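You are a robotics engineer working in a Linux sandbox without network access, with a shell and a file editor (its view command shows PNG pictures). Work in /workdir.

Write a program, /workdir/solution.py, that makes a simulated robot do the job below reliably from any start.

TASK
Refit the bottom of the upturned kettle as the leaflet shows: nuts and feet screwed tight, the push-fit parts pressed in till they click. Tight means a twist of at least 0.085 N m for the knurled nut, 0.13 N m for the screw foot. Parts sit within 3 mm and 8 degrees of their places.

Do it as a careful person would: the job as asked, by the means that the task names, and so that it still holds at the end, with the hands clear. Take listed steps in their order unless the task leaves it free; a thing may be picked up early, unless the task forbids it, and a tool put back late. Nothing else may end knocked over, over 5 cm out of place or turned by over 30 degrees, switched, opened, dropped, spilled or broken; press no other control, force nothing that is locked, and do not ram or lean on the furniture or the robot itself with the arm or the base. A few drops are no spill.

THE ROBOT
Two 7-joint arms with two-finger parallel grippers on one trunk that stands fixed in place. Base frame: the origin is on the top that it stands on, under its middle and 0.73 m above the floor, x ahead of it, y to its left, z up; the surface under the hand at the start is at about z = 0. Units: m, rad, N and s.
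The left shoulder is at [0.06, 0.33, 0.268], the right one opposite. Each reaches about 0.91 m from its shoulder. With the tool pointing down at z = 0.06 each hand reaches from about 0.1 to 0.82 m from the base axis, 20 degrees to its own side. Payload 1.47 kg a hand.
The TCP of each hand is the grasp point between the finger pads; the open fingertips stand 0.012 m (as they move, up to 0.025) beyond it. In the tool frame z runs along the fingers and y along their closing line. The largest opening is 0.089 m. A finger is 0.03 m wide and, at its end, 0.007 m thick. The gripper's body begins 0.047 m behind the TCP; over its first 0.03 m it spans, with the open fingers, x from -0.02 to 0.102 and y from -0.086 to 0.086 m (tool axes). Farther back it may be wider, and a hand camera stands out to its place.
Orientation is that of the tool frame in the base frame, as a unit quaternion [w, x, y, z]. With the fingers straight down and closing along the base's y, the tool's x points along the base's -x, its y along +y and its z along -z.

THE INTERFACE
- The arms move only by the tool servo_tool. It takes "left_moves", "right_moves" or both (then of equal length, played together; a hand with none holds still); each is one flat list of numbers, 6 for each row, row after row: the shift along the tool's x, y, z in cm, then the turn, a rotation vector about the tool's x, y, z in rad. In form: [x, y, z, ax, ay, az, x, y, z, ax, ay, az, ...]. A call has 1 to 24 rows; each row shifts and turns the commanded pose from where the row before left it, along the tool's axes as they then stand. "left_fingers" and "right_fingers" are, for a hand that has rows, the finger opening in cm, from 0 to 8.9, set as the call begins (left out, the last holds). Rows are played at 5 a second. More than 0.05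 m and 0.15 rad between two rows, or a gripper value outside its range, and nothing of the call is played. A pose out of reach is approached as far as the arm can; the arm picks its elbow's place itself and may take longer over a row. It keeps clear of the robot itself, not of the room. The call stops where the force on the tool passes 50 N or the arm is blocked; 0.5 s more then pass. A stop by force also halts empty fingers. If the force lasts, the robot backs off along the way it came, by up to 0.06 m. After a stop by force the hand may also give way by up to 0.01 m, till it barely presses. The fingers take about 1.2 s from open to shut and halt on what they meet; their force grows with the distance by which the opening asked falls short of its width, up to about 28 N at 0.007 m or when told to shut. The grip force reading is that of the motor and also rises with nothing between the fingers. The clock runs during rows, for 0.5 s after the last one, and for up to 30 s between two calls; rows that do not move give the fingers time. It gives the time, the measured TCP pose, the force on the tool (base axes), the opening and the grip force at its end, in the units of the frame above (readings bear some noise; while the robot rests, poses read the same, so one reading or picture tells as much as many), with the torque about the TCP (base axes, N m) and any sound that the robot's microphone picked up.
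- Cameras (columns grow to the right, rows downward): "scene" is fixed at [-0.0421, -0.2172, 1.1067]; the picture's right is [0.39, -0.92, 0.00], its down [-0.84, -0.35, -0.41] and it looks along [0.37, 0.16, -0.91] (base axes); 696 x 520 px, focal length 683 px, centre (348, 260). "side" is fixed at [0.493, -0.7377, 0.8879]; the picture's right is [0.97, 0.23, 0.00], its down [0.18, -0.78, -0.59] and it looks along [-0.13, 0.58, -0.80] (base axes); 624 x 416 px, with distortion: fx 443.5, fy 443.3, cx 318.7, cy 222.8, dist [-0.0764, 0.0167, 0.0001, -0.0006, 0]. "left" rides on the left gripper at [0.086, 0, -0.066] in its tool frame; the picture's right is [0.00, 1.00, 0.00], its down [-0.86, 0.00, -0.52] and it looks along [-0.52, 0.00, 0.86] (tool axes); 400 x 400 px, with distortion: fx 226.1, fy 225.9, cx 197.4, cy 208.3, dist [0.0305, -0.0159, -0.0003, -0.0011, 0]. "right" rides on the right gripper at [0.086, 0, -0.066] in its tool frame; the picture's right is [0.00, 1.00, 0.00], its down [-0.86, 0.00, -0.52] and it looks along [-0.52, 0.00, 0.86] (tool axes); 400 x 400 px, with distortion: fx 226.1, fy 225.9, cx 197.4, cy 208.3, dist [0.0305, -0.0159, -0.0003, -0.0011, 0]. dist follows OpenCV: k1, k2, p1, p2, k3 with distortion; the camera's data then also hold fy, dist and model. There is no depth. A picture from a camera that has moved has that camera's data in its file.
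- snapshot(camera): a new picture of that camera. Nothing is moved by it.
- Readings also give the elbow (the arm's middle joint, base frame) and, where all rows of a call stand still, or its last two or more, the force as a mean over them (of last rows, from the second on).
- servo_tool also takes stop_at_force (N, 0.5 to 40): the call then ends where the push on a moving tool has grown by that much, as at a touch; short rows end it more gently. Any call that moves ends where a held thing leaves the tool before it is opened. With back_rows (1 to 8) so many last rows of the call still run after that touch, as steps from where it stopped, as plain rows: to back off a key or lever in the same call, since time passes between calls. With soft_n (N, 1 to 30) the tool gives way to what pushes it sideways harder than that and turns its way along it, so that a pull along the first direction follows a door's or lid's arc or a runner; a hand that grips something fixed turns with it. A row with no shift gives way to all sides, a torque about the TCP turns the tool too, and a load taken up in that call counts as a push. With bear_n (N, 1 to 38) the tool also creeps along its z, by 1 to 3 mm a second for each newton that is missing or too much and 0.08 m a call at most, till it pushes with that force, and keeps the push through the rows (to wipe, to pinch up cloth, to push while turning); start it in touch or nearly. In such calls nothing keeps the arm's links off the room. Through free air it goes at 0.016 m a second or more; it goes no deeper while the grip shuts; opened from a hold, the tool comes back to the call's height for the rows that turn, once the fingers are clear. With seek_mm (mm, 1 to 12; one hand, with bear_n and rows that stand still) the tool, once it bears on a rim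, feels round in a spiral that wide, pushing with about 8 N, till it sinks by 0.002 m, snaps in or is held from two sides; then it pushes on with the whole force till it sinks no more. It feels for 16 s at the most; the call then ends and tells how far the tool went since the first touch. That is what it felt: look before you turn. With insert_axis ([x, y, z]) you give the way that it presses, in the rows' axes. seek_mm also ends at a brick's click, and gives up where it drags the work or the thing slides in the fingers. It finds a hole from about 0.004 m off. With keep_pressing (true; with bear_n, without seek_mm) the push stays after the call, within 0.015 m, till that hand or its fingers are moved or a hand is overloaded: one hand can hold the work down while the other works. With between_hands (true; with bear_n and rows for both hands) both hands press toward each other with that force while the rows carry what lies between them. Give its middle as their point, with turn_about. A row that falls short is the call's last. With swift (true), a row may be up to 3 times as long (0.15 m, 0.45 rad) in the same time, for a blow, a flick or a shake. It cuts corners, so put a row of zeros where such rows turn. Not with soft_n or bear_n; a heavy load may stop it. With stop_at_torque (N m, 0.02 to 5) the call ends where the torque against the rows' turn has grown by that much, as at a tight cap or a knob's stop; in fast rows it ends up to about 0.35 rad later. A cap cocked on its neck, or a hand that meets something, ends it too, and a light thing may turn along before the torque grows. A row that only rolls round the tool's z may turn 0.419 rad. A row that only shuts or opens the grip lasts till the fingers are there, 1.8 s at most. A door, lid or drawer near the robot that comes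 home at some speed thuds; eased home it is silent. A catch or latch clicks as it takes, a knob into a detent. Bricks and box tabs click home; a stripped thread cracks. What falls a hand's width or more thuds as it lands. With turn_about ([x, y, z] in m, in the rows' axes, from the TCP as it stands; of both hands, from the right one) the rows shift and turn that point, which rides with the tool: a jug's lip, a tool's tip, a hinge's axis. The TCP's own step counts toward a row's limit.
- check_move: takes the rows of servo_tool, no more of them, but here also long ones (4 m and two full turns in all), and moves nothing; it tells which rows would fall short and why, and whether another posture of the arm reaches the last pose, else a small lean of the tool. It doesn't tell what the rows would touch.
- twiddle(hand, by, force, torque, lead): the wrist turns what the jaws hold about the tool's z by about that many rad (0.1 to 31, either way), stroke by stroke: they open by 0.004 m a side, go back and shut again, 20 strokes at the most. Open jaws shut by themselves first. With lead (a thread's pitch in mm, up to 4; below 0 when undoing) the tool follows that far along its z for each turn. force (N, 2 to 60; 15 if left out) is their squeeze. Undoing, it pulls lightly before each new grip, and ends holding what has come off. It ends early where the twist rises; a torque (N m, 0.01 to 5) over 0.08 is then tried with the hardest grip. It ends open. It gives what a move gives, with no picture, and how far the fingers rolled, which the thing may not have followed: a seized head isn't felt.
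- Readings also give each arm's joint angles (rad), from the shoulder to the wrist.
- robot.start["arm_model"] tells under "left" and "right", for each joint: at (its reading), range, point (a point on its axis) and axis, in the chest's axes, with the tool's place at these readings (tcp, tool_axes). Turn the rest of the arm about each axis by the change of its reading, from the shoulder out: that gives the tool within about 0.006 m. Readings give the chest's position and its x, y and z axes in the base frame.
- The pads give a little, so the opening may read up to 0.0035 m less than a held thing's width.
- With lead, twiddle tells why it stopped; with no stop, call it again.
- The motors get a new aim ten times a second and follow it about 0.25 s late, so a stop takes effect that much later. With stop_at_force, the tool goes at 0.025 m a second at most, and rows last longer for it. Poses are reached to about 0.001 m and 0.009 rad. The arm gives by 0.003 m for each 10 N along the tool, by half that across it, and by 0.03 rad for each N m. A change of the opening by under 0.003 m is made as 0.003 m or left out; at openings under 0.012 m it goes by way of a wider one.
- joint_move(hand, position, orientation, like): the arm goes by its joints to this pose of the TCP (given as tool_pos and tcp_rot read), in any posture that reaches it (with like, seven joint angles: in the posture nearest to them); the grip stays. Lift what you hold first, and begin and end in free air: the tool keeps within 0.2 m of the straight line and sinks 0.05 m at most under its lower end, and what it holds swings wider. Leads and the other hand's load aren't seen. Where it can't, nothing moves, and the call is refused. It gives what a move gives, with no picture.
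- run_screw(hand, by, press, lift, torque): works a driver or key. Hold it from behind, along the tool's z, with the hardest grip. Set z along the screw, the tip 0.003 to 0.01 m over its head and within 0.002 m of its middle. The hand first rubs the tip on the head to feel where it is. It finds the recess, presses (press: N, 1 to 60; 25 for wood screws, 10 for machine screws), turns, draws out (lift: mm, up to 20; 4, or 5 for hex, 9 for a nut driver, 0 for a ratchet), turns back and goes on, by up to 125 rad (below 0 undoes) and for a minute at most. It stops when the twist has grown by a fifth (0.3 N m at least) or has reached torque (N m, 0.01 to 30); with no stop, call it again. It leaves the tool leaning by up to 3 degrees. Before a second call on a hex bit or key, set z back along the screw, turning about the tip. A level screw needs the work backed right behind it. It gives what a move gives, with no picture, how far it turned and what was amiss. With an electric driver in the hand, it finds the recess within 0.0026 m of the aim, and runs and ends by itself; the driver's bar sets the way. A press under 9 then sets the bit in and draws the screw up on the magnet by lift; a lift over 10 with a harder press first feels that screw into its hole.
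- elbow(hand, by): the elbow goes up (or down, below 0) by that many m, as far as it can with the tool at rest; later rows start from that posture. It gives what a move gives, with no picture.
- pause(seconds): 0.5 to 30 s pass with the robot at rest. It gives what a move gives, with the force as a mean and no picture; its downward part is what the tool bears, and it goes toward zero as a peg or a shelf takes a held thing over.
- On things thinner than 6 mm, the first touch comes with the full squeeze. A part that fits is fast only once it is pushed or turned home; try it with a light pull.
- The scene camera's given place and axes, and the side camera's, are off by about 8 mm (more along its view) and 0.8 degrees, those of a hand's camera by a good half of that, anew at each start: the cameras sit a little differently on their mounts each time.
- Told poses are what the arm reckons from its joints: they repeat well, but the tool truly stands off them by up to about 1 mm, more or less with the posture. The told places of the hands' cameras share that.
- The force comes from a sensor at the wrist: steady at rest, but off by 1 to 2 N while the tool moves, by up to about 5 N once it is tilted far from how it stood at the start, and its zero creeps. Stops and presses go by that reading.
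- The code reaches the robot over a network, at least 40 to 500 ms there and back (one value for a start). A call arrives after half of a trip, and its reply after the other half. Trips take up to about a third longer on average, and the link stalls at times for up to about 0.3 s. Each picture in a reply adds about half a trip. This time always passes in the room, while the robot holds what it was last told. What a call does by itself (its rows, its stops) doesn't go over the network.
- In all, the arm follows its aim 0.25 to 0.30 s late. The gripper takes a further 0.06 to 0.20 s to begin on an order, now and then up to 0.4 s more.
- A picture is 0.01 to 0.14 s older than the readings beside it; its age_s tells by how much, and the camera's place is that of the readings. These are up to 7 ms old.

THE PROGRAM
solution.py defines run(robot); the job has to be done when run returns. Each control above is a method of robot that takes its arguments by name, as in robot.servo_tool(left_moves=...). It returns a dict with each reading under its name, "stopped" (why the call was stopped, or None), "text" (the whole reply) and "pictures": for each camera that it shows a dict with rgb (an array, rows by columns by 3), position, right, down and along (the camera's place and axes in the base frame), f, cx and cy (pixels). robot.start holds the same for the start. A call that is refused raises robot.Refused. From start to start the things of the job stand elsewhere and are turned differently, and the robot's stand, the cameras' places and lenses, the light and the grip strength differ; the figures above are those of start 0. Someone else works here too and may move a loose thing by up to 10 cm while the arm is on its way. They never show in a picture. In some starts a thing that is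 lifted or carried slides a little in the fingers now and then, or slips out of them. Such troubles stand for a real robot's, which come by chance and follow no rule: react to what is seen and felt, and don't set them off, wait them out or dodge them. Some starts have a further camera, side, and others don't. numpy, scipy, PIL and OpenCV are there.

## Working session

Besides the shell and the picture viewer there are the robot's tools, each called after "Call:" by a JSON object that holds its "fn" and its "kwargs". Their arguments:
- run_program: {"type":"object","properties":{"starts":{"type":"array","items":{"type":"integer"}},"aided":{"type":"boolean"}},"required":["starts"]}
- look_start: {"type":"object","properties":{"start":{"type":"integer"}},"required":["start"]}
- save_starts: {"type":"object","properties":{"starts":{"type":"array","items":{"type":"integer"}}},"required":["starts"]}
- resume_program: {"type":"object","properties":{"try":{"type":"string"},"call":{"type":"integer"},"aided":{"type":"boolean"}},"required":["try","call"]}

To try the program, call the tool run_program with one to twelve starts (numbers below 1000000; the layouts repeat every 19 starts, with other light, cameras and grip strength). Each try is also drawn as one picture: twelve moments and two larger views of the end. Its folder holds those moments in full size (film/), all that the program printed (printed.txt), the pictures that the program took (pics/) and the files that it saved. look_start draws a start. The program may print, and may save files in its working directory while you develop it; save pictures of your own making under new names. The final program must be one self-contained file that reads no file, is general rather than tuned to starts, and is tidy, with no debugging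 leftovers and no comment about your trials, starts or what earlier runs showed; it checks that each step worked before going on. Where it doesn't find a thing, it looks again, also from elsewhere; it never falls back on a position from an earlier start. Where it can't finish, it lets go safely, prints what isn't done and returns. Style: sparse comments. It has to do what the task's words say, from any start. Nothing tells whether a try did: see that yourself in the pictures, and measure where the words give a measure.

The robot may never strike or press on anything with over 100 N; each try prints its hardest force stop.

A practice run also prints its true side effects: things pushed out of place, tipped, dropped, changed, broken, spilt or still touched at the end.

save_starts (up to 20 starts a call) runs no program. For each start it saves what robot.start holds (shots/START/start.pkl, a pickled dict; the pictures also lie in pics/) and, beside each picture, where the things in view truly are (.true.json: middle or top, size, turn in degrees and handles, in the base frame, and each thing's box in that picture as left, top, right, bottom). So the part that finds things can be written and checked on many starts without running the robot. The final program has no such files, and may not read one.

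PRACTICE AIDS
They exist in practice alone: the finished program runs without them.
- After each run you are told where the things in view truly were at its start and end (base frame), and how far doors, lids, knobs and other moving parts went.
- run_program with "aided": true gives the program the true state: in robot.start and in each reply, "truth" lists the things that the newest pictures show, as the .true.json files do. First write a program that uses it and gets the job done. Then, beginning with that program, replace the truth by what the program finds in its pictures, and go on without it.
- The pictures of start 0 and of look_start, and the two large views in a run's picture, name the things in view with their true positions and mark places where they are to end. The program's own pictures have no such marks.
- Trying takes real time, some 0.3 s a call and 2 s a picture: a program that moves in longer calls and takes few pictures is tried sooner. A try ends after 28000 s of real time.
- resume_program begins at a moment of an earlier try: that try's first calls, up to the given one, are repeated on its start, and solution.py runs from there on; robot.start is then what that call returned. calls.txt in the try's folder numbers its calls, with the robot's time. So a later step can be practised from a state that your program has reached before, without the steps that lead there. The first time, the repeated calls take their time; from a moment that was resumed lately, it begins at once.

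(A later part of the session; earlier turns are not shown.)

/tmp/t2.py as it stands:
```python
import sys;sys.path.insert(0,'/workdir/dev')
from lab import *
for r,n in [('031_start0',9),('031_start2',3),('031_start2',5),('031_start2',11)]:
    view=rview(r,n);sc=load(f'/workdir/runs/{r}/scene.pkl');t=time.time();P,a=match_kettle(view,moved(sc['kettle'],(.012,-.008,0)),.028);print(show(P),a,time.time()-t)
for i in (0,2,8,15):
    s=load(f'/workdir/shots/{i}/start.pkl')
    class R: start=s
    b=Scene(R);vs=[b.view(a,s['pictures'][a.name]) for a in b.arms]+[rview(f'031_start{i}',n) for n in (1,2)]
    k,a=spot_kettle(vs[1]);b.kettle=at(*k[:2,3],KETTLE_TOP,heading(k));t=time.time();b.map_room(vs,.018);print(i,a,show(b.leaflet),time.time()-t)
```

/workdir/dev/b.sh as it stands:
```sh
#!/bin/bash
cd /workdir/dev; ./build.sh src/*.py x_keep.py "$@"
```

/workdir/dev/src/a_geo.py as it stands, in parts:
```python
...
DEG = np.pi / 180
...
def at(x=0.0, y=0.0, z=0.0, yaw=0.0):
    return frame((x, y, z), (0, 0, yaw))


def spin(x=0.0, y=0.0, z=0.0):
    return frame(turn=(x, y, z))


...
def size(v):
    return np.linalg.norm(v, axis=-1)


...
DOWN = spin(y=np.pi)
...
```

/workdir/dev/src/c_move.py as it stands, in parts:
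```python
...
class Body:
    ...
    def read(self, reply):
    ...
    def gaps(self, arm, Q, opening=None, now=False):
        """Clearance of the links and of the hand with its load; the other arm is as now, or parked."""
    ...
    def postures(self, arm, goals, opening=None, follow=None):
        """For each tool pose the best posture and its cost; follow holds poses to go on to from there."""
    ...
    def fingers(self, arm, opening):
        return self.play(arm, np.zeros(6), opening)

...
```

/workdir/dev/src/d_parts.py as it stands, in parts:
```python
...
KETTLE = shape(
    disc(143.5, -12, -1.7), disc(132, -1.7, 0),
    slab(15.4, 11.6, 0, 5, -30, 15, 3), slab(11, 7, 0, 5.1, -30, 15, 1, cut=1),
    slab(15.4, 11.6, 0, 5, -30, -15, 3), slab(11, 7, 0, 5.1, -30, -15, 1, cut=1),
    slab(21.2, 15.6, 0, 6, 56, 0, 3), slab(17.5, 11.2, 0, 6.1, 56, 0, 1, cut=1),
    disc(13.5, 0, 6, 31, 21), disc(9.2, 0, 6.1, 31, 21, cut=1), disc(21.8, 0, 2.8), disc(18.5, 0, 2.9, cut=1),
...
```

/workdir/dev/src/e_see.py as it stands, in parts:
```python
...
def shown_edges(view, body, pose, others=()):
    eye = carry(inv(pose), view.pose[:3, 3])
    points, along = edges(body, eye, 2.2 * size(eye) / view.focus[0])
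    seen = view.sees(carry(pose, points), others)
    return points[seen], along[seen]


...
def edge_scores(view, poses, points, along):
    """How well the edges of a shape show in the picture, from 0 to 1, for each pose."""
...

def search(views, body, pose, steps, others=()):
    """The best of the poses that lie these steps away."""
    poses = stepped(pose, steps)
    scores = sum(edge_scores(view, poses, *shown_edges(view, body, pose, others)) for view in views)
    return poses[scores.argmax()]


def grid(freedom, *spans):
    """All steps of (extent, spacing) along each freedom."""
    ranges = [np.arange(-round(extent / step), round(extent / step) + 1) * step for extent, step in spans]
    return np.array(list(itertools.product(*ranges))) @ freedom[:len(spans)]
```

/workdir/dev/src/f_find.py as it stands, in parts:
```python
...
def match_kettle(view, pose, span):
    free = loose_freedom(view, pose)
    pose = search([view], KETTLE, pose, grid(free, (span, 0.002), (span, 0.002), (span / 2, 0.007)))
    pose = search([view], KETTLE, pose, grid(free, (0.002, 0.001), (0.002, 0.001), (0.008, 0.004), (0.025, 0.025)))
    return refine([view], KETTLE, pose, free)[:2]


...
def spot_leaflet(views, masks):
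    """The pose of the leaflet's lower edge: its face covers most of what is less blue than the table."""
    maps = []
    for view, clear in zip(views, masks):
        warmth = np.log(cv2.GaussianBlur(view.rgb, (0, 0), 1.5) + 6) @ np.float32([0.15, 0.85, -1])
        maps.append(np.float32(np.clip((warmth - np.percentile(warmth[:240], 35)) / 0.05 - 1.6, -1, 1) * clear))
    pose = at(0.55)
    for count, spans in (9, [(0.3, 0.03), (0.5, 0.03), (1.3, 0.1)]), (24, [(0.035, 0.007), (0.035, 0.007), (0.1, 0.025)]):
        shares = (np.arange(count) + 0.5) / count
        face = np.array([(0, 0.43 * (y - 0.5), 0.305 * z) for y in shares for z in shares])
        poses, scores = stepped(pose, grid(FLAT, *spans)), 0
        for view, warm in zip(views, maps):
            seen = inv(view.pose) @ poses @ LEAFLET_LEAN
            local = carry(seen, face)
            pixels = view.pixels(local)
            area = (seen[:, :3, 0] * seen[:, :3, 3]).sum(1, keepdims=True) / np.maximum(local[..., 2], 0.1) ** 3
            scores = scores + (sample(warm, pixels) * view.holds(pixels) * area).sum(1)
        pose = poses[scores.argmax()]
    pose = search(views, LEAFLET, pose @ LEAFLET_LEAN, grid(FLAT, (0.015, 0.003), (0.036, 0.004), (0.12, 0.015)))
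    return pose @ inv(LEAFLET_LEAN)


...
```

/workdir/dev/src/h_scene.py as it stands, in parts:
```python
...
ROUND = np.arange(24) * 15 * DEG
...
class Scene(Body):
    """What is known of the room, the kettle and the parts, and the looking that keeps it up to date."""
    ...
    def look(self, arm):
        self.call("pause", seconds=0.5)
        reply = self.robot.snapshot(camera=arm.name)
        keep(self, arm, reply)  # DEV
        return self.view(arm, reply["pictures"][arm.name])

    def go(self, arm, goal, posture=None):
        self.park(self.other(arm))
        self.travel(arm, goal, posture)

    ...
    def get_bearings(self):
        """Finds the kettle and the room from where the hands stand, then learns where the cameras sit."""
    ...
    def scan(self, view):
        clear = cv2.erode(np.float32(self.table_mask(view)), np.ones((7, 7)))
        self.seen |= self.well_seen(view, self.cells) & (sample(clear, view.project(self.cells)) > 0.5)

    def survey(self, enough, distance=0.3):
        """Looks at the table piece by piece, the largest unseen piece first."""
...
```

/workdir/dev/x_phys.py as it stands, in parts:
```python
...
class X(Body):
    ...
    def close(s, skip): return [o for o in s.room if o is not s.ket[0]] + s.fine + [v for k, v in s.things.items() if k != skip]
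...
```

```bash
cd /workdir && python3 - <<'E'
p='/workdir/dev/src/f_find.py'; s=open(p).read()
s=s.replace("area = (seen[:, :3, 0] * seen[:, :3, 3]).sum(1, keepdims=True) / np.maximum(local[..., 2], 0.1) ** 3","area = np.abs((seen[:, :3, 0] * seen[:, :3, 3]).sum(1, keepdims=True)) / np.maximum(local[..., 2], 0.25) ** 3")
s=s.replace('''    pose = search([view], KETTLE, pose, grid(free, (span, 0.002), (span, 0.002), (span / 2, 0.007)))
''','''    pose = search([view], KETTLE, pose, grid(free, (span, 0.002), (span, 0.002), (span / 2, 0.007)), every=3)
''')
open(p,'w').write(s)
p='/workdir/dev/src/e_see.py'; s=open(p).read()
s=s.replace('''def search(views, body, pose, steps, others=()):''','''def search(views, body, pose, steps, others=(), every=1):''')
s=s.replace('''    scores = sum(edge_scores(view, poses, *shown_edges(view, body, pose, others)) for view in views)
''','''    scores = sum(edge_scores(view, poses, *(a[::every] for a in shown_edges(view, body, pose, others))) for view in views)
''')
open(p,'w').write(s)
E
python3 /tmp/t2.py
cat > dev/x13.py <<'E'
def run(robot):
    b = Scene(robot); seen = []
    k0 = keep
    def keep2(b, arm, reply):
        k0(b, arm, reply)
        for t in reply.get('truth') or []:
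            if not any(size(np.subtract(t['centre'], s['centre'])) < .004 for s in seen): seen.append(t)
    globals()['keep'] = keep2
    for view in b.get_bearings(): b.scan(view)
    b.survey(lambda: False)
    print('THINGS', len(seen)); first = b.n + 1; close = []
    for t in sorted(list(seen), key=lambda t: -t['centre'][1]):
        best = []
        for arm in b.arms:
            goals = [at(*t['centre'][:2], 0, y) @ spin(y=tilt) @ at(z=.06 + .025) @ DOWN for tilt in (0, 30 * DEG, -30 * DEG) for y in ROUND[::2]]
            Q, c = b.postures(arm, goals, .03); c[b.gaps(arm, Q, .03)[1] < .012] = np.inf; c[12:] += 3; c += b.random.uniform(0, .5, len(c))
            best.append((c.min() - .8 * (arm is getattr(b, 'lastarm', None)), arm, goals[c.argmin()], Q[c.argmin()]))
        c, arm, G, q = min(best, key=lambda o: o[0])
        if not np.isfinite(c): print('NO HOVER', t); continue
        try:
            if arm.opening > .04: b.fingers(arm, .03)
            b.go(arm, G, q); b.look(arm); b.lastarm = arm; close.append((b.n, t))
        except Trouble as e: print('TROUBLE', t['name'], e)
    pickle.dump(dict(kettle=b.kettle, leaflet=b.leaflet, walls=b.walls, room=b.room, lens={a.name: a.lens for a in b.arms}, start={k: v for k, v in robot.start.items()}, things=seen, close=close), open('scene.pkl', 'wb'))
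E
dev/b.sh x13.py
```

```text
[ 400.89 -120.67  161.63] yaw -89.23 0.57206833 1.2742455005645752
[406.14 -19.72 156.91] yaw -89.57 0.6909405 1.003293752670288
[404.06 -20.14 157.  ] yaw -89.46 0.6740877 0.9756593704223633
[403.02 -21.32 156.81] yaw -90.03 0.5792096 0.9689004421234131
WALLS [(0.63, array([0.786, 0.174]), np.float64(2.3)), (0.67, array([0.313, 0.491]), np.float64(90.3)), (0.1, array([ 0.336, -0.099]), np.float64(-83.7))]
0 0.6799477 [576. 166.   0.] yaw 2.29 2.602675199508667
WALLS [(0.52, array([0.784, 0.307]), np.float64(0.1)), (0.65, array([0.331, 0.595]), np.float64(90.1)), (0.15, array([0.302, 0.021]), np.float64(-96.9))]
2 0.69261587 [567. 318.   0.] yaw -2.86 2.9365158081054688
WALLS [(0.61, array([ 0.832, -0.07 ]), np.float64(-45.0)), (0.51, array([0.704, 0.477]), np.float64(45.5)), (0.15, array([ 0.161, -0.094]), np.float64(-135.5))]
8 0.72051394 [673.  82.   0.] yaw -43.54 2.331571578979492
WALLS [(0.36, array([0.851, 0.239]), np.float64(-2.9)), (0.76, array([0.383, 0.549]), np.float64(90.1)), (0.05, array([ 0.391, -0.295]), np.float64(-89.4))]
15 0.740825 [636. 237.   0.] yaw 0.57 2.819298028945923
1045 /workdir/solution.py
```

Call:
{"fn": "run_program", "kwargs": {"starts": [3,4,5,7,8,10,12,14,15,16,17,18], "aided": true}}

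```text
start 3: the program ran to its end; ended at 217 s after 125 calls; force stops 0; side effects: none; picture: runs/032_start3/film.png
truly, at the start (base frame, m): thermal cut-out middle [0.522, 0.213, 0.007], turned 71.0 degrees; kettle control middle [0.549, 0.282, 0.015], turned 79.0 degrees; ceramic spacer middle [0.448, 0.106, 0.007], turned -97.0 degrees; ceramic spacer middle [0.553, 0.076, 0.007], turned 43.0 degrees; steam pipe middle [0.534, 0.373, 0.013], turned 126.0 degrees; coupler seal middle [0.389, -0.241, 0.006], turned -116.0 degrees; bottom cover middle [0.437, -0.38, 0.022], turned 88.0 degrees; knurled nut middle [0.265, -0.01, 0.006], turned 35.0 degrees; knurled nut middle [0.401, 0.051, 0.006], turned 171.0 degrees; red link middle [0.462, 0.272, 0.006], turned 45.0 degrees; blue link middle [0.382, -0.234, 0.017], turned 155.0 degrees; pilot light middle [0.291, 0.096, 0.006], turned -36.0 degrees; switch arm middle [0.233, 0.13, 0.005], turned 68.0 degrees; switch paddle middle [0.663, -0.119, 0.006], turned 146.0 degrees; screw foot middle [0.584, -0.033, 0.007], turned 75.0 degrees; screw foot middle [0.278, -0.179, 0.007], turned -154.0 degrees
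truly, at the end (base frame, m): thermal cut-out middle [0.522, 0.213, 0.007], turned 71.0 degrees; kettle control middle [0.549, 0.282, 0.015], turned 79.0 degrees; ceramic spacer middle [0.448, 0.106, 0.007], turned -97.0 degrees; steam pipe middle [0.534, 0.373, 0.013], turned 126.0 degrees; coupler seal middle [0.389, -0.241, 0.006], turned -116.0 degrees; bottom cover middle [0.437, -0.38, 0.022], turned 88.0 degrees; knurled nut middle [0.265, -0.01, 0.006], turned 35.0 degrees; knurled nut middle [0.401, 0.051, 0.006], turned 171.0 degrees; red link middle [0.462, 0.272, 0.006], turned 45.0 degrees; blue link middle [0.382, -0.234, 0.017], turned 155.0 degrees; pilot light middle [0.291, 0.096, 0.006], turned -36.0 degrees; switch arm middle [0.233, 0.13, 0.005], turned 68.0 degrees; switch paddle middle [0.663, -0.119, 0.006], turned 146.0 degrees; screw foot middle [0.584, -0.033, 0.007], turned 75.0 degrees; screw foot middle [0.278, -0.179, 0.007], turned -154.0 degrees; screw foot middle [0.186, -0.375, 0.007], turned -122.0 degrees
eft 60 [456.1 -70.6 150.8] -90.5 0.68
  [v004 left sim 26 real 42 cpu 6]
CAL left 210 [454.6 -69.8 150.9] -90.5 0.81
  [v005 left sim 31 real 49 cpu 7]
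CAL left 300 [453.8 -72.5 151.4] -90.6 0.7
  [v006 left sim 38 real 60 cpu 9]
CAL left 150 [454.9 -69.7 149.9] -90.4 0.73
LENS left [-0.06  0.63 -3.82] [-0.07  0.38 -0.5 ] [454.43 -71.18 154.7 ] -89.98 0.72
  [v007 right sim 46 real 72 cpu 10]
CAL right 270 [455.4 -74.2 152.1] -90.3 0.73
  [v008 right sim 54 real 85 cpu 11]
CAL right 90 [453.3 -67.6 150.5] -90.2 0.83
  [v009 right sim 60 real 95 cpu 13]
CAL right 180 [450.1 -71.1 152.4] -90.2 0.65
  [v010 right sim 67 real 104 cpu 14]
CAL right 0 [457.7 -69.2 149. ] -90.1 0.67
LENS right [-1.15 -2.94 -4.18] [-0.18  0.04  0.42] [454.33 -70.01 154.7 ] -90.61 0.71
WALLS [(0.69, array([0.83 , 0.237]), np.float64(0.1)), (0.7, array([0.377, 0.545]), np.float64(90.1)), (0.1, array([ 0.385, -0.3  ]), np.float64(-93.4))]
SURVEY left 338 left 1268 103
  [v011 left sim 81 real 128 cpu 19]
SURVEY left 313 left 946 102
  [v012 left sim 87 real 133 cpu 20]
SURVEY left 215 left 644 101
  [v013 left sim 94 real 139 cpu 20]
SURVEY right 146 left 438 100
  [v014 right sim 101 real 146 cpu 20]
SURVEY right 101 left 295 99
  [v015 right sim 106 real 150 cpu 20]
SURVEY right 40 left 228 98
  [v016 right sim 114 real 158 cpu 20]
SURVEY left 68 left 197 97
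  [v017 left sim 121 real 165 cpu 20]
SURVEY left 22 left 138 96
  [v018 left sim 125 real 169 cpu 20]
SURVEY left 17 left 122 95
  [v019 left sim 130 real 174 cpu 20]
SURVEY left 17 left 111 94
  [v020 left sim 134 real 178 cpu 20]
SURVEY left 10 left 98 93
THINGS 17
  [v021 left sim 140 real 184 cpu 21]
  [v022 left sim 144 real 188 cpu 21]
  [v023 left sim 148 real 192 cpu 21]
  [v024 left sim 152 real 196 cpu 22]
  [v025 right sim 162 real 205 cpu 22]
  [v026 right sim 166 real 209 cpu 22]
  [v027 right sim 170 real 213 cpu 22]
  [v028 right sim 176 real 218 cpu 23]
NO HOVER {'name': 'knurled nut', 'centre': [0.401, 0.051, 0.006], 'size': [0.014, 0.014, 0.011], 'yaw': 171.0, 'tilt': 0, 'foot_top_z': [0.0, 0.011]}
  [v029 right sim 181 real 224 cpu 23]
NO HOVER {'name': 'screw foot', 'centre': [0.584, -0.033, 0.007], 'size': [0.019, 0.019, 0.014], 'yaw': 75.0, 'tilt': 0, 'foot_top_z': [0.0, 0.015]}
  [v030 right sim 187 real 229 cpu 24]
  [v031 left sim 196 real 238 cpu 24]
  [v032 left sim 200 real 243 cpu 24]
  [v033 left sim 203 real 246 cpu 25]
  [v034 left sim 206 real 249 cpu 25]
  [v035 right sim 216 real 258 cpu 25]

start 4: the program ran to its end; ended at 190 s after 116 calls; force stops 0; side effects: none; picture: runs/032_start4/film.png
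truly, at the start (base frame, m): thermal cut-out middle [0.446, 0.204, 0.007], turned -171.0 degrees; kettle control middle [0.419, 0.126, 0.015], turned -50.0 degrees; ceramic spacer middle [0.524, -0.021, 0.007], turned 177.0 degrees; ceramic spacer middle [0.535, 0.104, 0.007], turned 134.0 degrees; steam pipe middle [0.207, 0.123, 0.013], turned -18.0 degrees; coupler seal middle [0.396, -0.196, 0.006], turned -23.0 degrees; bottom cover middle [0.635, -0.245, 0.022], turned 7.0 degrees; knurled nut middle [0.272, 0.028, 0.006], turned -108.0 degrees; knurled nut middle [0.237, 0.02, 0.006], turned -137.0 degrees; red link middle [0.501, 0.334, 0.006], turned 60.0 degrees; blue link middle [0.253, 0.093, 0.006], turned -121.0 degrees; pilot light middle [0.285, 0.322, 0.006], turned 161.0 degrees; switch arm middle [0.52, -0.209, 0.005], turned 93.0 degrees; switch paddle middle [0.185, 0.009, 0.006], turned -2.0 degrees; screw foot middle [0.29, -0.184, 0.007], turned 2.0 degrees; screw foot middle [0.244, -0.092, 0.007], turned -69.0 degrees
truly, at the end (base frame, m): thermal cut-out middle [0.446, 0.204, 0.007], turned -171.0 degrees; kettle control middle [0.419, 0.126, 0.015], turned -50.0 degrees; ceramic spacer middle [0.524, -0.021, 0.007], turned 177.0 degrees; ceramic spacer middle [0.535, 0.104, 0.007], turned 134.0 degrees; steam pipe middle [0.207, 0.123, 0.013], turned -18.0 degrees; coupler seal middle [0.396, -0.196, 0.006], turned -23.0 degrees; bottom cover middle [0.635, -0.245, 0.022], turned 7.0 degrees; knurled nut middle [0.272, 0.028, 0.006], turned -108.0 degrees; knurled nut middle [0.237, 0.02, 0.006], turned -137.0 degrees; red link middle [0.501, 0.334, 0.006], turned 60.0 degrees; blue link middle [0.253, 0.093, 0.006], turned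 -121.0 degrees; pilot light middle [0.285, 0.322, 0.006], turned 161.0 degrees; switch arm middle [0.52, -0.209, 0.005], turned 93.0 degrees; switch paddle middle [0.185, 0.009, 0.006], turned -2.0 degrees; screw foot middle [0.29, -0.184, 0.007], turned 2.0 degrees; screw foot middle [0.244, -0.092, 0.007], turned -69.0 degrees
S [(0.55, array([0.792, 0.291]), np.float64(-0.6)), (0.51, array([0.303, 0.595]), np.float64(89.9)), (0.21, array([ 0.348, -0.166]), np.float64(-90.6))]
  [v003 left sim 17 real 26 cpu 5]
CAL left 60 [402.2 -19.2 160.1] -89.7 0.66
  [v004 left sim 25 real 41 cpu 7]
CAL left 210 [403.6 -23.8 159.7] -89.5 0.79
  [v005 left sim 29 real 46 cpu 8]
CAL left 270 [407.4 -19.8 160.1] -89.8 0.68
  [v006 left sim 34 real 53 cpu 9]
CAL left 150 [403.  -21.6 158.6] -89.6 0.7
LENS left [-3.9  -3.79  5.15] [-0.38  0.44  0.21] [404.67 -20.15 154.7 ] -89.74 0.7
  [v007 right sim 41 real 62 cpu 10]
CAL right 270 [410.  -23.1 156.8] -90.2 0.73
  [v008 right sim 50 real 74 cpu 12]
CAL right 90 [401.1 -17.3 155.3] -90.2 0.8
  [v009 right sim 55 real 85 cpu 13]
CAL right 180 [403.  -25.3 157. ] -90.2 0.69
  [v010 right sim 62 real 93 cpu 14]
CAL right 0 [408.3 -16.6 153.3] -90.1 0.7
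LENS right [-4.6  -4.1   0.67] [-0.27  0.05 -0.07] [405.52 -20.71 154.7 ] -90.11 0.72
WALLS [(0.6, array([0.785, 0.288]), np.float64(0.1)), (0.51, array([0.306, 0.594]), np.float64(90.1)), (0.15, array([ 0.34 , -0.163]), np.float64(-90.9))]
SURVEY right 342 left 1233 108
  [v011 right sim 71 real 121 cpu 20]
SURVEY right 343 left 914 107
  [v012 right sim 78 real 126 cpu 20]
SURVEY right 165 left 580 106
  [v013 right sim 85 real 133 cpu 20]
SURVEY right 108 left 432 105
  [v014 right sim 90 real 137 cpu 20]
SURVEY right 93 left 324 104
  [v015 right sim 94 real 141 cpu 20]
SURVEY right 91 left 238 103
  [v016 right sim 101 real 147 cpu 20]
SURVEY right 54 left 147 102
  [v017 right sim 106 real 152 cpu 20]
SURVEY right 24 left 96 101
  [v018 right sim 110 real 156 cpu 20]
SURVEY right 16 left 73 100
  [v019 right sim 115 real 161 cpu 20]
SURVEY right 10 left 57 99
THINGS 16
  [v020 left sim 123 real 168 cpu 21]
  [v021 right sim 133 real 177 cpu 21]
  [v022 right sim 138 real 181 cpu 21]
  [v023 right sim 141 real 185 cpu 22]
  [v024 right sim 146 real 190 cpu 22]
  [v025 right sim 152 real 196 cpu 22]
  [v026 right sim 158 real 202 cpu 23]
  [v027 right sim 162 real 206 cpu 23]
  [v028 right sim 166 real 210 cpu 23]
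  [v029 right sim 169 real 213 cpu 24]
NO HOVER {'name': 'ceramic spacer', 'centre': [0.524, -0.021, 0.007], 'size': [0.012, 0.012, 0.014], 'yaw': 177.0, 'tilt': 0, 'foot_top_z': [0.0, 0.014]}
  [v030 right sim 173 real 218 cpu 24]
  [v031 right sim 176 real 221 cpu 25]
  [v032 right sim 181 real 226 cpu 25]
  [v033 right sim 186 real 230 cpu 25]
  [v034 right sim 189 real 234 cpu 25]

start 5: the program ran to its end; ended at 229 s after 142 calls; force stops 0; side effects: none; picture: runs/032_start5/film.png
truly, at the start (base frame, m): thermal cut-out middle [0.459, 0.178, 0.007], turned -116.0 degrees; kettle control middle [0.368, 0.099, 0.015], turned -90.0 degrees; ceramic spacer middle [0.307, 0.039, 0.007], turned 91.0 degrees; ceramic spacer middle [0.459, 0.248, 0.007], turned 99.0 degrees; steam pipe middle [0.512, 0.105, 0.013], turned 66.0 degrees; coupler seal middle [0.296, -0.028, 0.006], turned 176.0 degrees; bottom cover middle [0.573, -0.351, 0.022], turned 151.0 degrees; knurled nut middle [0.573, 0.042, 0.006], turned -142.0 degrees; knurled nut middle [0.557, 0.229, 0.006], turned -116.0 degrees; red link middle [0.542, 0.153, 0.006], turned 151.0 degrees; blue link middle [0.273, 0.268, 0.006], turned -29.0 degrees; pilot light middle [0.392, 0.212, 0.006], turned 40.0 degrees; switch arm middle [0.394, 0.342, 0.005], turned -14.0 degrees; switch paddle middle [0.263, -0.112, 0.006], turned 126.0 degrees; screw foot middle [0.261, 0.077, 0.007], turned 70.0 degrees; screw foot middle [0.409, -0.233, 0.007], turned 2.0 degrees
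truly, at the end (base frame, m): thermal cut-out middle [0.459, 0.178, 0.007], turned -116.0 degrees; kettle control middle [0.368, 0.099, 0.015], turned -90.0 degrees; ceramic spacer middle [0.307, 0.039, 0.007], turned 91.0 degrees; coupler seal middle [0.296, -0.028, 0.006], turned 176.0 degrees; bottom cover middle [0.573, -0.351, 0.022], turned 151.0 degrees; knurled nut middle [0.573, 0.042, 0.006], turned -142.0 degrees; red link middle [0.542, 0.153, 0.006], turned 151.0 degrees; blue link middle [0.273, 0.268, 0.006], turned -29.0 degrees; switch arm middle [0.394, 0.342, 0.005], turned -14.0 degrees; switch paddle middle [0.263, -0.112, 0.006], turned 126.0 degrees; screw foot middle [0.261, 0.077, 0.007], turned 70.0 degrees; screw foot middle [0.409, -0.233, 0.007], turned 2.0 degrees; screw foot middle [0.217, -0.255, 0.007], turned -15.0 degrees; vent cap middle [0.532, -0.178, 0.007], turned 133.0 degrees; kettle body middle [0.455, -0.042, 0.106], turned -90.0 degrees
, np.float64(-87.9))]
  [v003 left sim 16 real 21 cpu 4]
CAL left 60 [459.1 -23.5 157.8] -90.1 0.66
  [v004 left sim 24 real 29 cpu 6]
CAL left 210 [451.2 -16.3 158.3] -90.0 0.78
  [v005 left sim 28 real 38 cpu 7]
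CAL left 300 [449.7 -22.  158.4] -90.2 0.66
  [v006 left sim 34 real 45 cpu 8]
CAL left 150 [457.5 -15.2 156.5] -90.1 0.71
LENS left [ 3.77 -1.67  3.44] [-0.19  0.5   0.05] [454.78 -20.25 154.7 ] -90.0 0.72
  [v007 right sim 41 real 60 cpu 10]
CAL right 270 [454.9 -26.3 155.6] -90.3 0.66
  [v008 right sim 49 real 69 cpu 11]
CAL right 90 [455.2 -14.8 152.4] -90.2 0.78
  [v009 right sim 54 real 75 cpu 12]
CAL right 180 [449.1 -20.2 155.3] -90.1 0.59
  [v010 right sim 61 real 83 cpu 13]
CAL right 0 [461.8 -20.5 151. ] -90.0 0.63
LENS right [ 0.67 -4.61 -2.65] [ 0.28 -0.14  0.51] [455.07 -20.28 154.7 ] -90.7 0.66
WALLS [(0.71, array([0.84 , 0.324]), np.float64(-0.9)), (0.65, array([0.352, 0.594]), np.float64(90.1)), (0.06, array([0.357, 0.075]), np.float64(-86.4))]
SURVEY right 356 left 1129 91
  [v011 right sim 74 real 106 cpu 19]
SURVEY right 238 left 778 90
  [v012 right sim 80 real 113 cpu 19]
SURVEY right 169 left 564 89
  [v013 right sim 87 real 118 cpu 19]
SURVEY right 120 left 402 88
  [v014 right sim 93 real 123 cpu 19]
SURVEY right 109 left 291 87
  [v015 right sim 101 real 129 cpu 19]
SURVEY right 63 left 189 86
  [v016 right sim 109 real 135 cpu 19]
SURVEY right 37 left 130 85
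  [v017 right sim 115 real 141 cpu 19]
SURVEY left 66 left 102 84
  [v018 left sim 122 real 147 cpu 19]
SURVEY left 17 left 37 83
  [v019 left sim 130 real 154 cpu 20]
SURVEY left 11 left 30 82
THINGS 20
  [v020 left sim 136 real 159 cpu 20]
  [v021 right sim 146 real 168 cpu 20]
  [v022 right sim 150 real 171 cpu 20]
  [v023 left sim 157 real 178 cpu 21]
  [v024 left sim 160 real 182 cpu 21]
  [v025 left sim 164 real 185 cpu 21]
  [v026 left sim 166 real 188 cpu 21]
  [v027 left sim 171 real 193 cpu 22]
  [v028 left sim 177 real 199 cpu 22]
  [v029 left sim 183 real 205 cpu 22]
  [v030 left sim 188 real 211 cpu 23]
  [v031 left sim 193 real 216 cpu 23]
  [v032 left sim 201 real 225 cpu 24]
  [v033 left sim 206 real 230 cpu 25]
NO HOVER {'name': 'kettle body', 'centre': [0.455, -0.042, 0.106], 'size': [0.189, 0.144, 0.187], 'yaw': -90.0, 'tilt': 0, 'foot_top_z': [0.012, 0.199]}
  [v034 left sim 209 real 234 cpu 25]
  [v035 left sim 214 real 240 cpu 26]
  [v036 left sim 219 real 244 cpu 26]
  [v037 left sim 222 real 247 cpu 26]
  [v038 right sim 228 real 254 cpu 27]

start 7: the program ran to its end; ended at 211 s after 120 calls; force stops 0; side effects: none; picture: runs/032_start7/film.png
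truly, at the start (base frame, m): thermal cut-out middle [0.218, -0.105, 0.007], turned -83.0 degrees; kettle control middle [0.442, 0.149, 0.015], turned -2.0 degrees; ceramic spacer middle [0.264, -0.045, 0.007], turned -54.0 degrees; ceramic spacer middle [0.528, -0.053, 0.007], turned 164.0 degrees; steam pipe middle [0.446, 0.005, 0.013], turned -120.0 degrees; coupler seal middle [0.551, -0.232, 0.006], turned -76.0 degrees; bottom cover middle [0.473, -0.342, 0.022], turned 91.0 degrees; knurled nut middle [0.195, 0.218, 0.006], turned 67.0 degrees; knurled nut middle [0.096, -0.033, 0.006], turned 19.0 degrees; red link middle [0.368, -0.002, 0.006], turned 165.0 degrees; blue link middle [0.285, -0.274, 0.006], turned -175.0 degrees; pilot light middle [0.328, 0.155, 0.01], turned 17.0 degrees; switch arm middle [0.145, -0.187, 0.005], turned 100.0 degrees; switch paddle middle [0.541, -0.001, 0.006], turned 107.0 degrees; screw foot middle [0.232, -0.295, 0.007], turned -68.0 degrees; screw foot middle [0.226, -0.002, 0.007], turned 40.0 degrees
truly, at the end (base frame, m): thermal cut-out middle [0.218, -0.105, 0.007], turned -83.0 degrees; kettle control middle [0.442, 0.149, 0.015], turned -2.0 degrees; ceramic spacer middle [0.264, -0.045, 0.007], turned -54.0 degrees; ceramic spacer middle [0.528, -0.053, 0.007], turned 164.0 degrees; steam pipe middle [0.446, 0.005, 0.013], turned -120.0 degrees; coupler seal middle [0.551, -0.232, 0.006], turned -76.0 degrees; bottom cover middle [0.473, -0.342, 0.022], turned 91.0 degrees; knurled nut middle [0.195, 0.218, 0.006], turned 67.0 degrees; knurled nut middle [0.096, -0.033, 0.006], turned 19.0 degrees; red link middle [0.368, -0.002, 0.006], turned 165.0 degrees; blue link middle [0.285, -0.274, 0.006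], turned -175.0 degrees; pilot light middle [0.328, 0.155, 0.01], turned 17.0 degrees; switch arm middle [0.145, -0.187, 0.005], turned 100.0 degrees; switch paddle middle [0.541, -0.001, 0.006], turned 107.0 degrees; screw foot middle [0.232, -0.295, 0.007], turned -68.0 degrees; screw foot middle [0.226, -0.002, 0.007], turned 40.0 degrees
 sim 41 real 59 cpu 8]
CAL left 120 [ 405.1 -120.   142.4] -89.7 0.75
LENS left [-0.19 -1.4  -9.92] [-0.95  0.09 -0.06] [ 405.05 -120.39  154.7 ] -89.7 0.68
  [v007 right sim 50 real 69 cpu 10]
CAL right 270 [ 406.3 -120.4  154.3] -90.0 0.75
  [v008 right sim 58 real 79 cpu 11]
CAL right 90 [ 403.4 -120.   154. ] -90.1 0.84
  [v009 right sim 64 real 89 cpu 12]
CAL right 180 [ 404.7 -121.2  154.1] -89.9 0.66
  [v010 right sim 71 real 99 cpu 14]
CAL right 0 [ 405.  -118.1  151.8] -90.2 0.7
LENS right [-0.36  0.53 -0.76] [ 0.13 -0.34  0.18] [ 404.76 -119.88  154.7 ] -90.27 0.73
WALLS [(0.62, array([0.78 , 0.185]), np.float64(0.1)), (0.55, array([0.338, 0.497]), np.float64(90.1)), (0.07, array([ 0.326, -0.253]), np.float64(-93.4))]
SURVEY left 339 left 1074 90
  [v011 left sim 84 real 126 cpu 19]
SURVEY left 194 left 761 89
  [v012 left sim 92 real 133 cpu 20]
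SURVEY left 168 left 588 88
  [v013 left sim 97 real 137 cpu 20]
SURVEY left 116 left 424 87
  [v014 left sim 102 real 142 cpu 20]
SURVEY right 138 left 309 86
  [v015 right sim 112 real 150 cpu 20]
SURVEY right 66 left 181 85
  [v016 right sim 118 real 155 cpu 20]
SURVEY right 30 left 115 84
  [v017 right sim 124 real 161 cpu 20]
SURVEY right 40 left 82 83
  [v018 right sim 126 real 163 cpu 20]
SURVEY right 14 left 57 82
  [v019 right sim 130 real 167 cpu 20]
SURVEY right 16 left 47 81
  [v020 right sim 139 real 175 cpu 20]
SURVEY right 7 left 35 80
THINGS 16
  [v021 right sim 150 real 184 cpu 21]
  [v022 right sim 154 real 189 cpu 21]
  [v023 right sim 160 real 195 cpu 21]
NO HOVER {'name': 'steam pipe', 'centre': [0.446, 0.005, 0.013], 'size': [0.012, 0.012, 0.026], 'yaw': -120.0, 'tilt': 0, 'foot_top_z': [0.0, 0.026]}
  [v024 right sim 164 real 199 cpu 22]
NO HOVER {'name': 'red link', 'centre': [0.368, -0.002, 0.006], 'size': [0.014, 0.012, 0.023], 'yaw': 165.0, 'tilt': 90, 'foot_top_z': [0.0, 0.012]}
  [v025 right sim 169 real 205 cpu 22]
NO HOVER {'name': 'knurled nut', 'centre': [0.096, -0.033, 0.006], 'size': [0.014, 0.014, 0.011], 'yaw': 19.0, 'tilt': 0, 'foot_top_z': [0.0, 0.011]}
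  [v026 right sim 173 real 209 cpu 23]
  [v027 right sim 179 real 215 cpu 23]
  [v028 right sim 184 real 221 cpu 24]
NO HOVER {'name': 'switch arm', 'centre': [0.145, -0.187, 0.005], 'size': [0.072, 0.01, 0.025], 'yaw': 100.0, 'tilt': 90, 'foot_top_z': [0.0, 0.01]}
  [v029 right sim 191 real 227 cpu 25]
  [v030 left sim 201 real 236 cpu 25]
  [v031 left sim 204 real 239 cpu 25]
  [v032 right sim 211 real 247 cpu 25]

start 8: the program ran to its end; ended at 216 s after 127 calls; force stops 0; side effects: none; picture: runs/032_start8/film.png
truly, at the start (base frame, m): thermal cut-out middle [0.518, -0.183, 0.007], turned 144.0 degrees; kettle control middle [0.319, 0.27, 0.015], turned 55.0 degrees; ceramic spacer middle [0.373, -0.191, 0.007], turned 94.0 degrees; ceramic spacer middle [0.444, 0.04, 0.007], turned 47.0 degrees; steam pipe middle [0.407, 0.391, 0.013], turned -137.0 degrees; coupler seal middle [0.056, 0.06, 0.006], turned 138.0 degrees; bottom cover middle [0.293, -0.339, 0.022], turned -34.0 degrees; knurled nut middle [0.46, -0.07, 0.006], turned -93.0 degrees; knurled nut middle [0.506, 0.038, 0.006], turned -86.0 degrees; red link middle [0.496, -0.123, 0.006], turned 31.0 degrees; blue link middle [0.147, -0.046, 0.006], turned -71.0 degrees; pilot light middle [0.618, 0.126, 0.006], turned -45.0 degrees; switch arm middle [0.296, 0.167, 0.005], turned 81.0 degrees; switch paddle middle [0.505, 0.228, 0.006], turned 117.0 degrees; screw foot middle [0.17, -0.081, 0.007], turned -163.0 degrees; screw foot middle [0.047, -0.146, 0.007], turned -54.0 degrees
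truly, at the end (base frame, m): thermal cut-out middle [0.518, -0.183, 0.007], turned 144.0 degrees; kettle control middle [0.319, 0.27, 0.015], turned 55.0 degrees; ceramic spacer middle [0.373, -0.191, 0.007], turned 94.0 degrees; steam pipe middle [0.407, 0.391, 0.013], turned -137.0 degrees; coupler seal middle [0.056, 0.06, 0.006], turned 138.0 degrees; bottom cover middle [0.293, -0.339, 0.022], turned -34.0 degrees; knurled nut middle [0.46, -0.07, 0.006], turned -93.0 degrees; red link middle [0.496, -0.123, 0.006], turned 31.0 degrees; blue link middle [0.147, -0.046, 0.006], turned -71.0 degrees; pilot light middle [0.618, 0.126, 0.006], turned -45.0 degrees; switch arm middle [0.296, 0.167, 0.005], turned 81.0 degrees; switch paddle middle [0.505, 0.228, 0.006], turned 117.0 degrees; screw foot middle [0.17, -0.081, 0.007], turned -163.0 degrees; screw foot middle [0.047, -0.146, 0.007], turned -54.0 degrees; screw foot middle [0.163, -0.212, 0.007], turned -83.0 degrees; vent cap middle [0.252, 0.053, 0.007], turned 142.0 degrees
cpu 13]
CAL right 30 [345.4 -16.  156.3] -134.7 0.67
  [v010 right sim 66 real 104 cpu 14]
CAL right 330 [346.  -19.1 153.6] -134.6 0.66
LENS right [-0.34 -2.92 -0.37] [0.07 0.06 0.41] [342.99 -17.58 154.7 ] -135.0 0.67
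WALLS [(0.65, array([ 0.827, -0.071]), np.float64(-45.3)), (0.59, array([0.721, 0.472]), np.float64(44.7)), (0.19, array([ 0.16 , -0.084]), np.float64(-136.8))]
SURVEY left 374 left 1116 103
  [v011 left sim 81 real 130 cpu 20]
SURVEY left 220 left 764 102
  [v012 left sim 89 real 137 cpu 20]
SURVEY left 204 left 547 101
  [v013 left sim 94 real 142 cpu 20]
SURVEY left 90 left 348 100
  [v014 left sim 98 real 145 cpu 20]
SURVEY right 106 left 273 99
  [v015 right sim 104 real 151 cpu 20]
SURVEY right 55 left 176 98
  [v016 right sim 111 real 158 cpu 20]
SURVEY right 43 left 135 97
  [v017 right sim 116 real 163 cpu 21]
SURVEY right 33 left 94 96
  [v018 right sim 124 real 171 cpu 21]
SURVEY right 20 left 65 95
  [v019 right sim 134 real 180 cpu 22]
SURVEY right 13 left 45 94
  [v020 right sim 140 real 186 cpu 22]
SURVEY left 21 left 35 93
  [v021 left sim 147 real 192 cpu 22]
SURVEY left 7 left 17 92
THINGS 18
  [v022 left sim 154 real 200 cpu 22]
  [v023 right sim 165 real 210 cpu 23]
  [v024 right sim 169 real 214 cpu 23]
  [v025 right sim 174 real 218 cpu 23]
  [v026 left sim 182 real 227 cpu 24]
NO HOVER {'name': 'coupler seal', 'centre': [0.056, 0.06, 0.006], 'size': [0.031, 0.031, 0.011], 'yaw': 138.0, 'tilt': 0, 'foot_top_z': [0.0, 0.011]}
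NO HOVER {'name': 'vent cap', 'centre': [0.252, 0.053, 0.007], 'size': [0.016, 0.016, 0.013], 'yaw': 142.0, 'tilt': 0, 'foot_top_z': [0.0, 0.013]}
NO HOVER {'name': 'ceramic spacer', 'centre': [0.444, 0.04, 0.007], 'size': [0.012, 0.012, 0.014], 'yaw': 47.0, 'tilt': 0, 'foot_top_z': [0.0, 0.014]}
  [v027 left sim 186 real 233 cpu 25]
  [v028 left sim 194 real 241 cpu 26]
NO HOVER {'name': 'knurled nut', 'centre': [0.46, -0.07, 0.006], 'size': [0.014, 0.014, 0.011], 'yaw': -93.0, 'tilt': 0, 'foot_top_z': [0.0, 0.011]}
  [v029 left sim 198 real 246 cpu 26]
  [v030 left sim 204 real 252 cpu 27]
NO HOVER {'name': 'screw foot', 'centre': [0.047, -0.146, 0.007], 'size': [0.019, 0.019, 0.014], 'yaw': -54.0, 'tilt': 0, 'foot_top_z': [0.0, 0.015]}
  [v031 left sim 209 real 257 cpu 27]
  [v032 left sim 212 real 261 cpu 28]
NO HOVER {'name': 'screw foot', 'centre': [0.163, -0.212, 0.007], 'size': [0.019, 0.019, 0.014], 'yaw': -83.0, 'tilt': 0, 'foot_top_z': [0.0, 0.015]}
  [v033 left sim 216 real 265 cpu 28]

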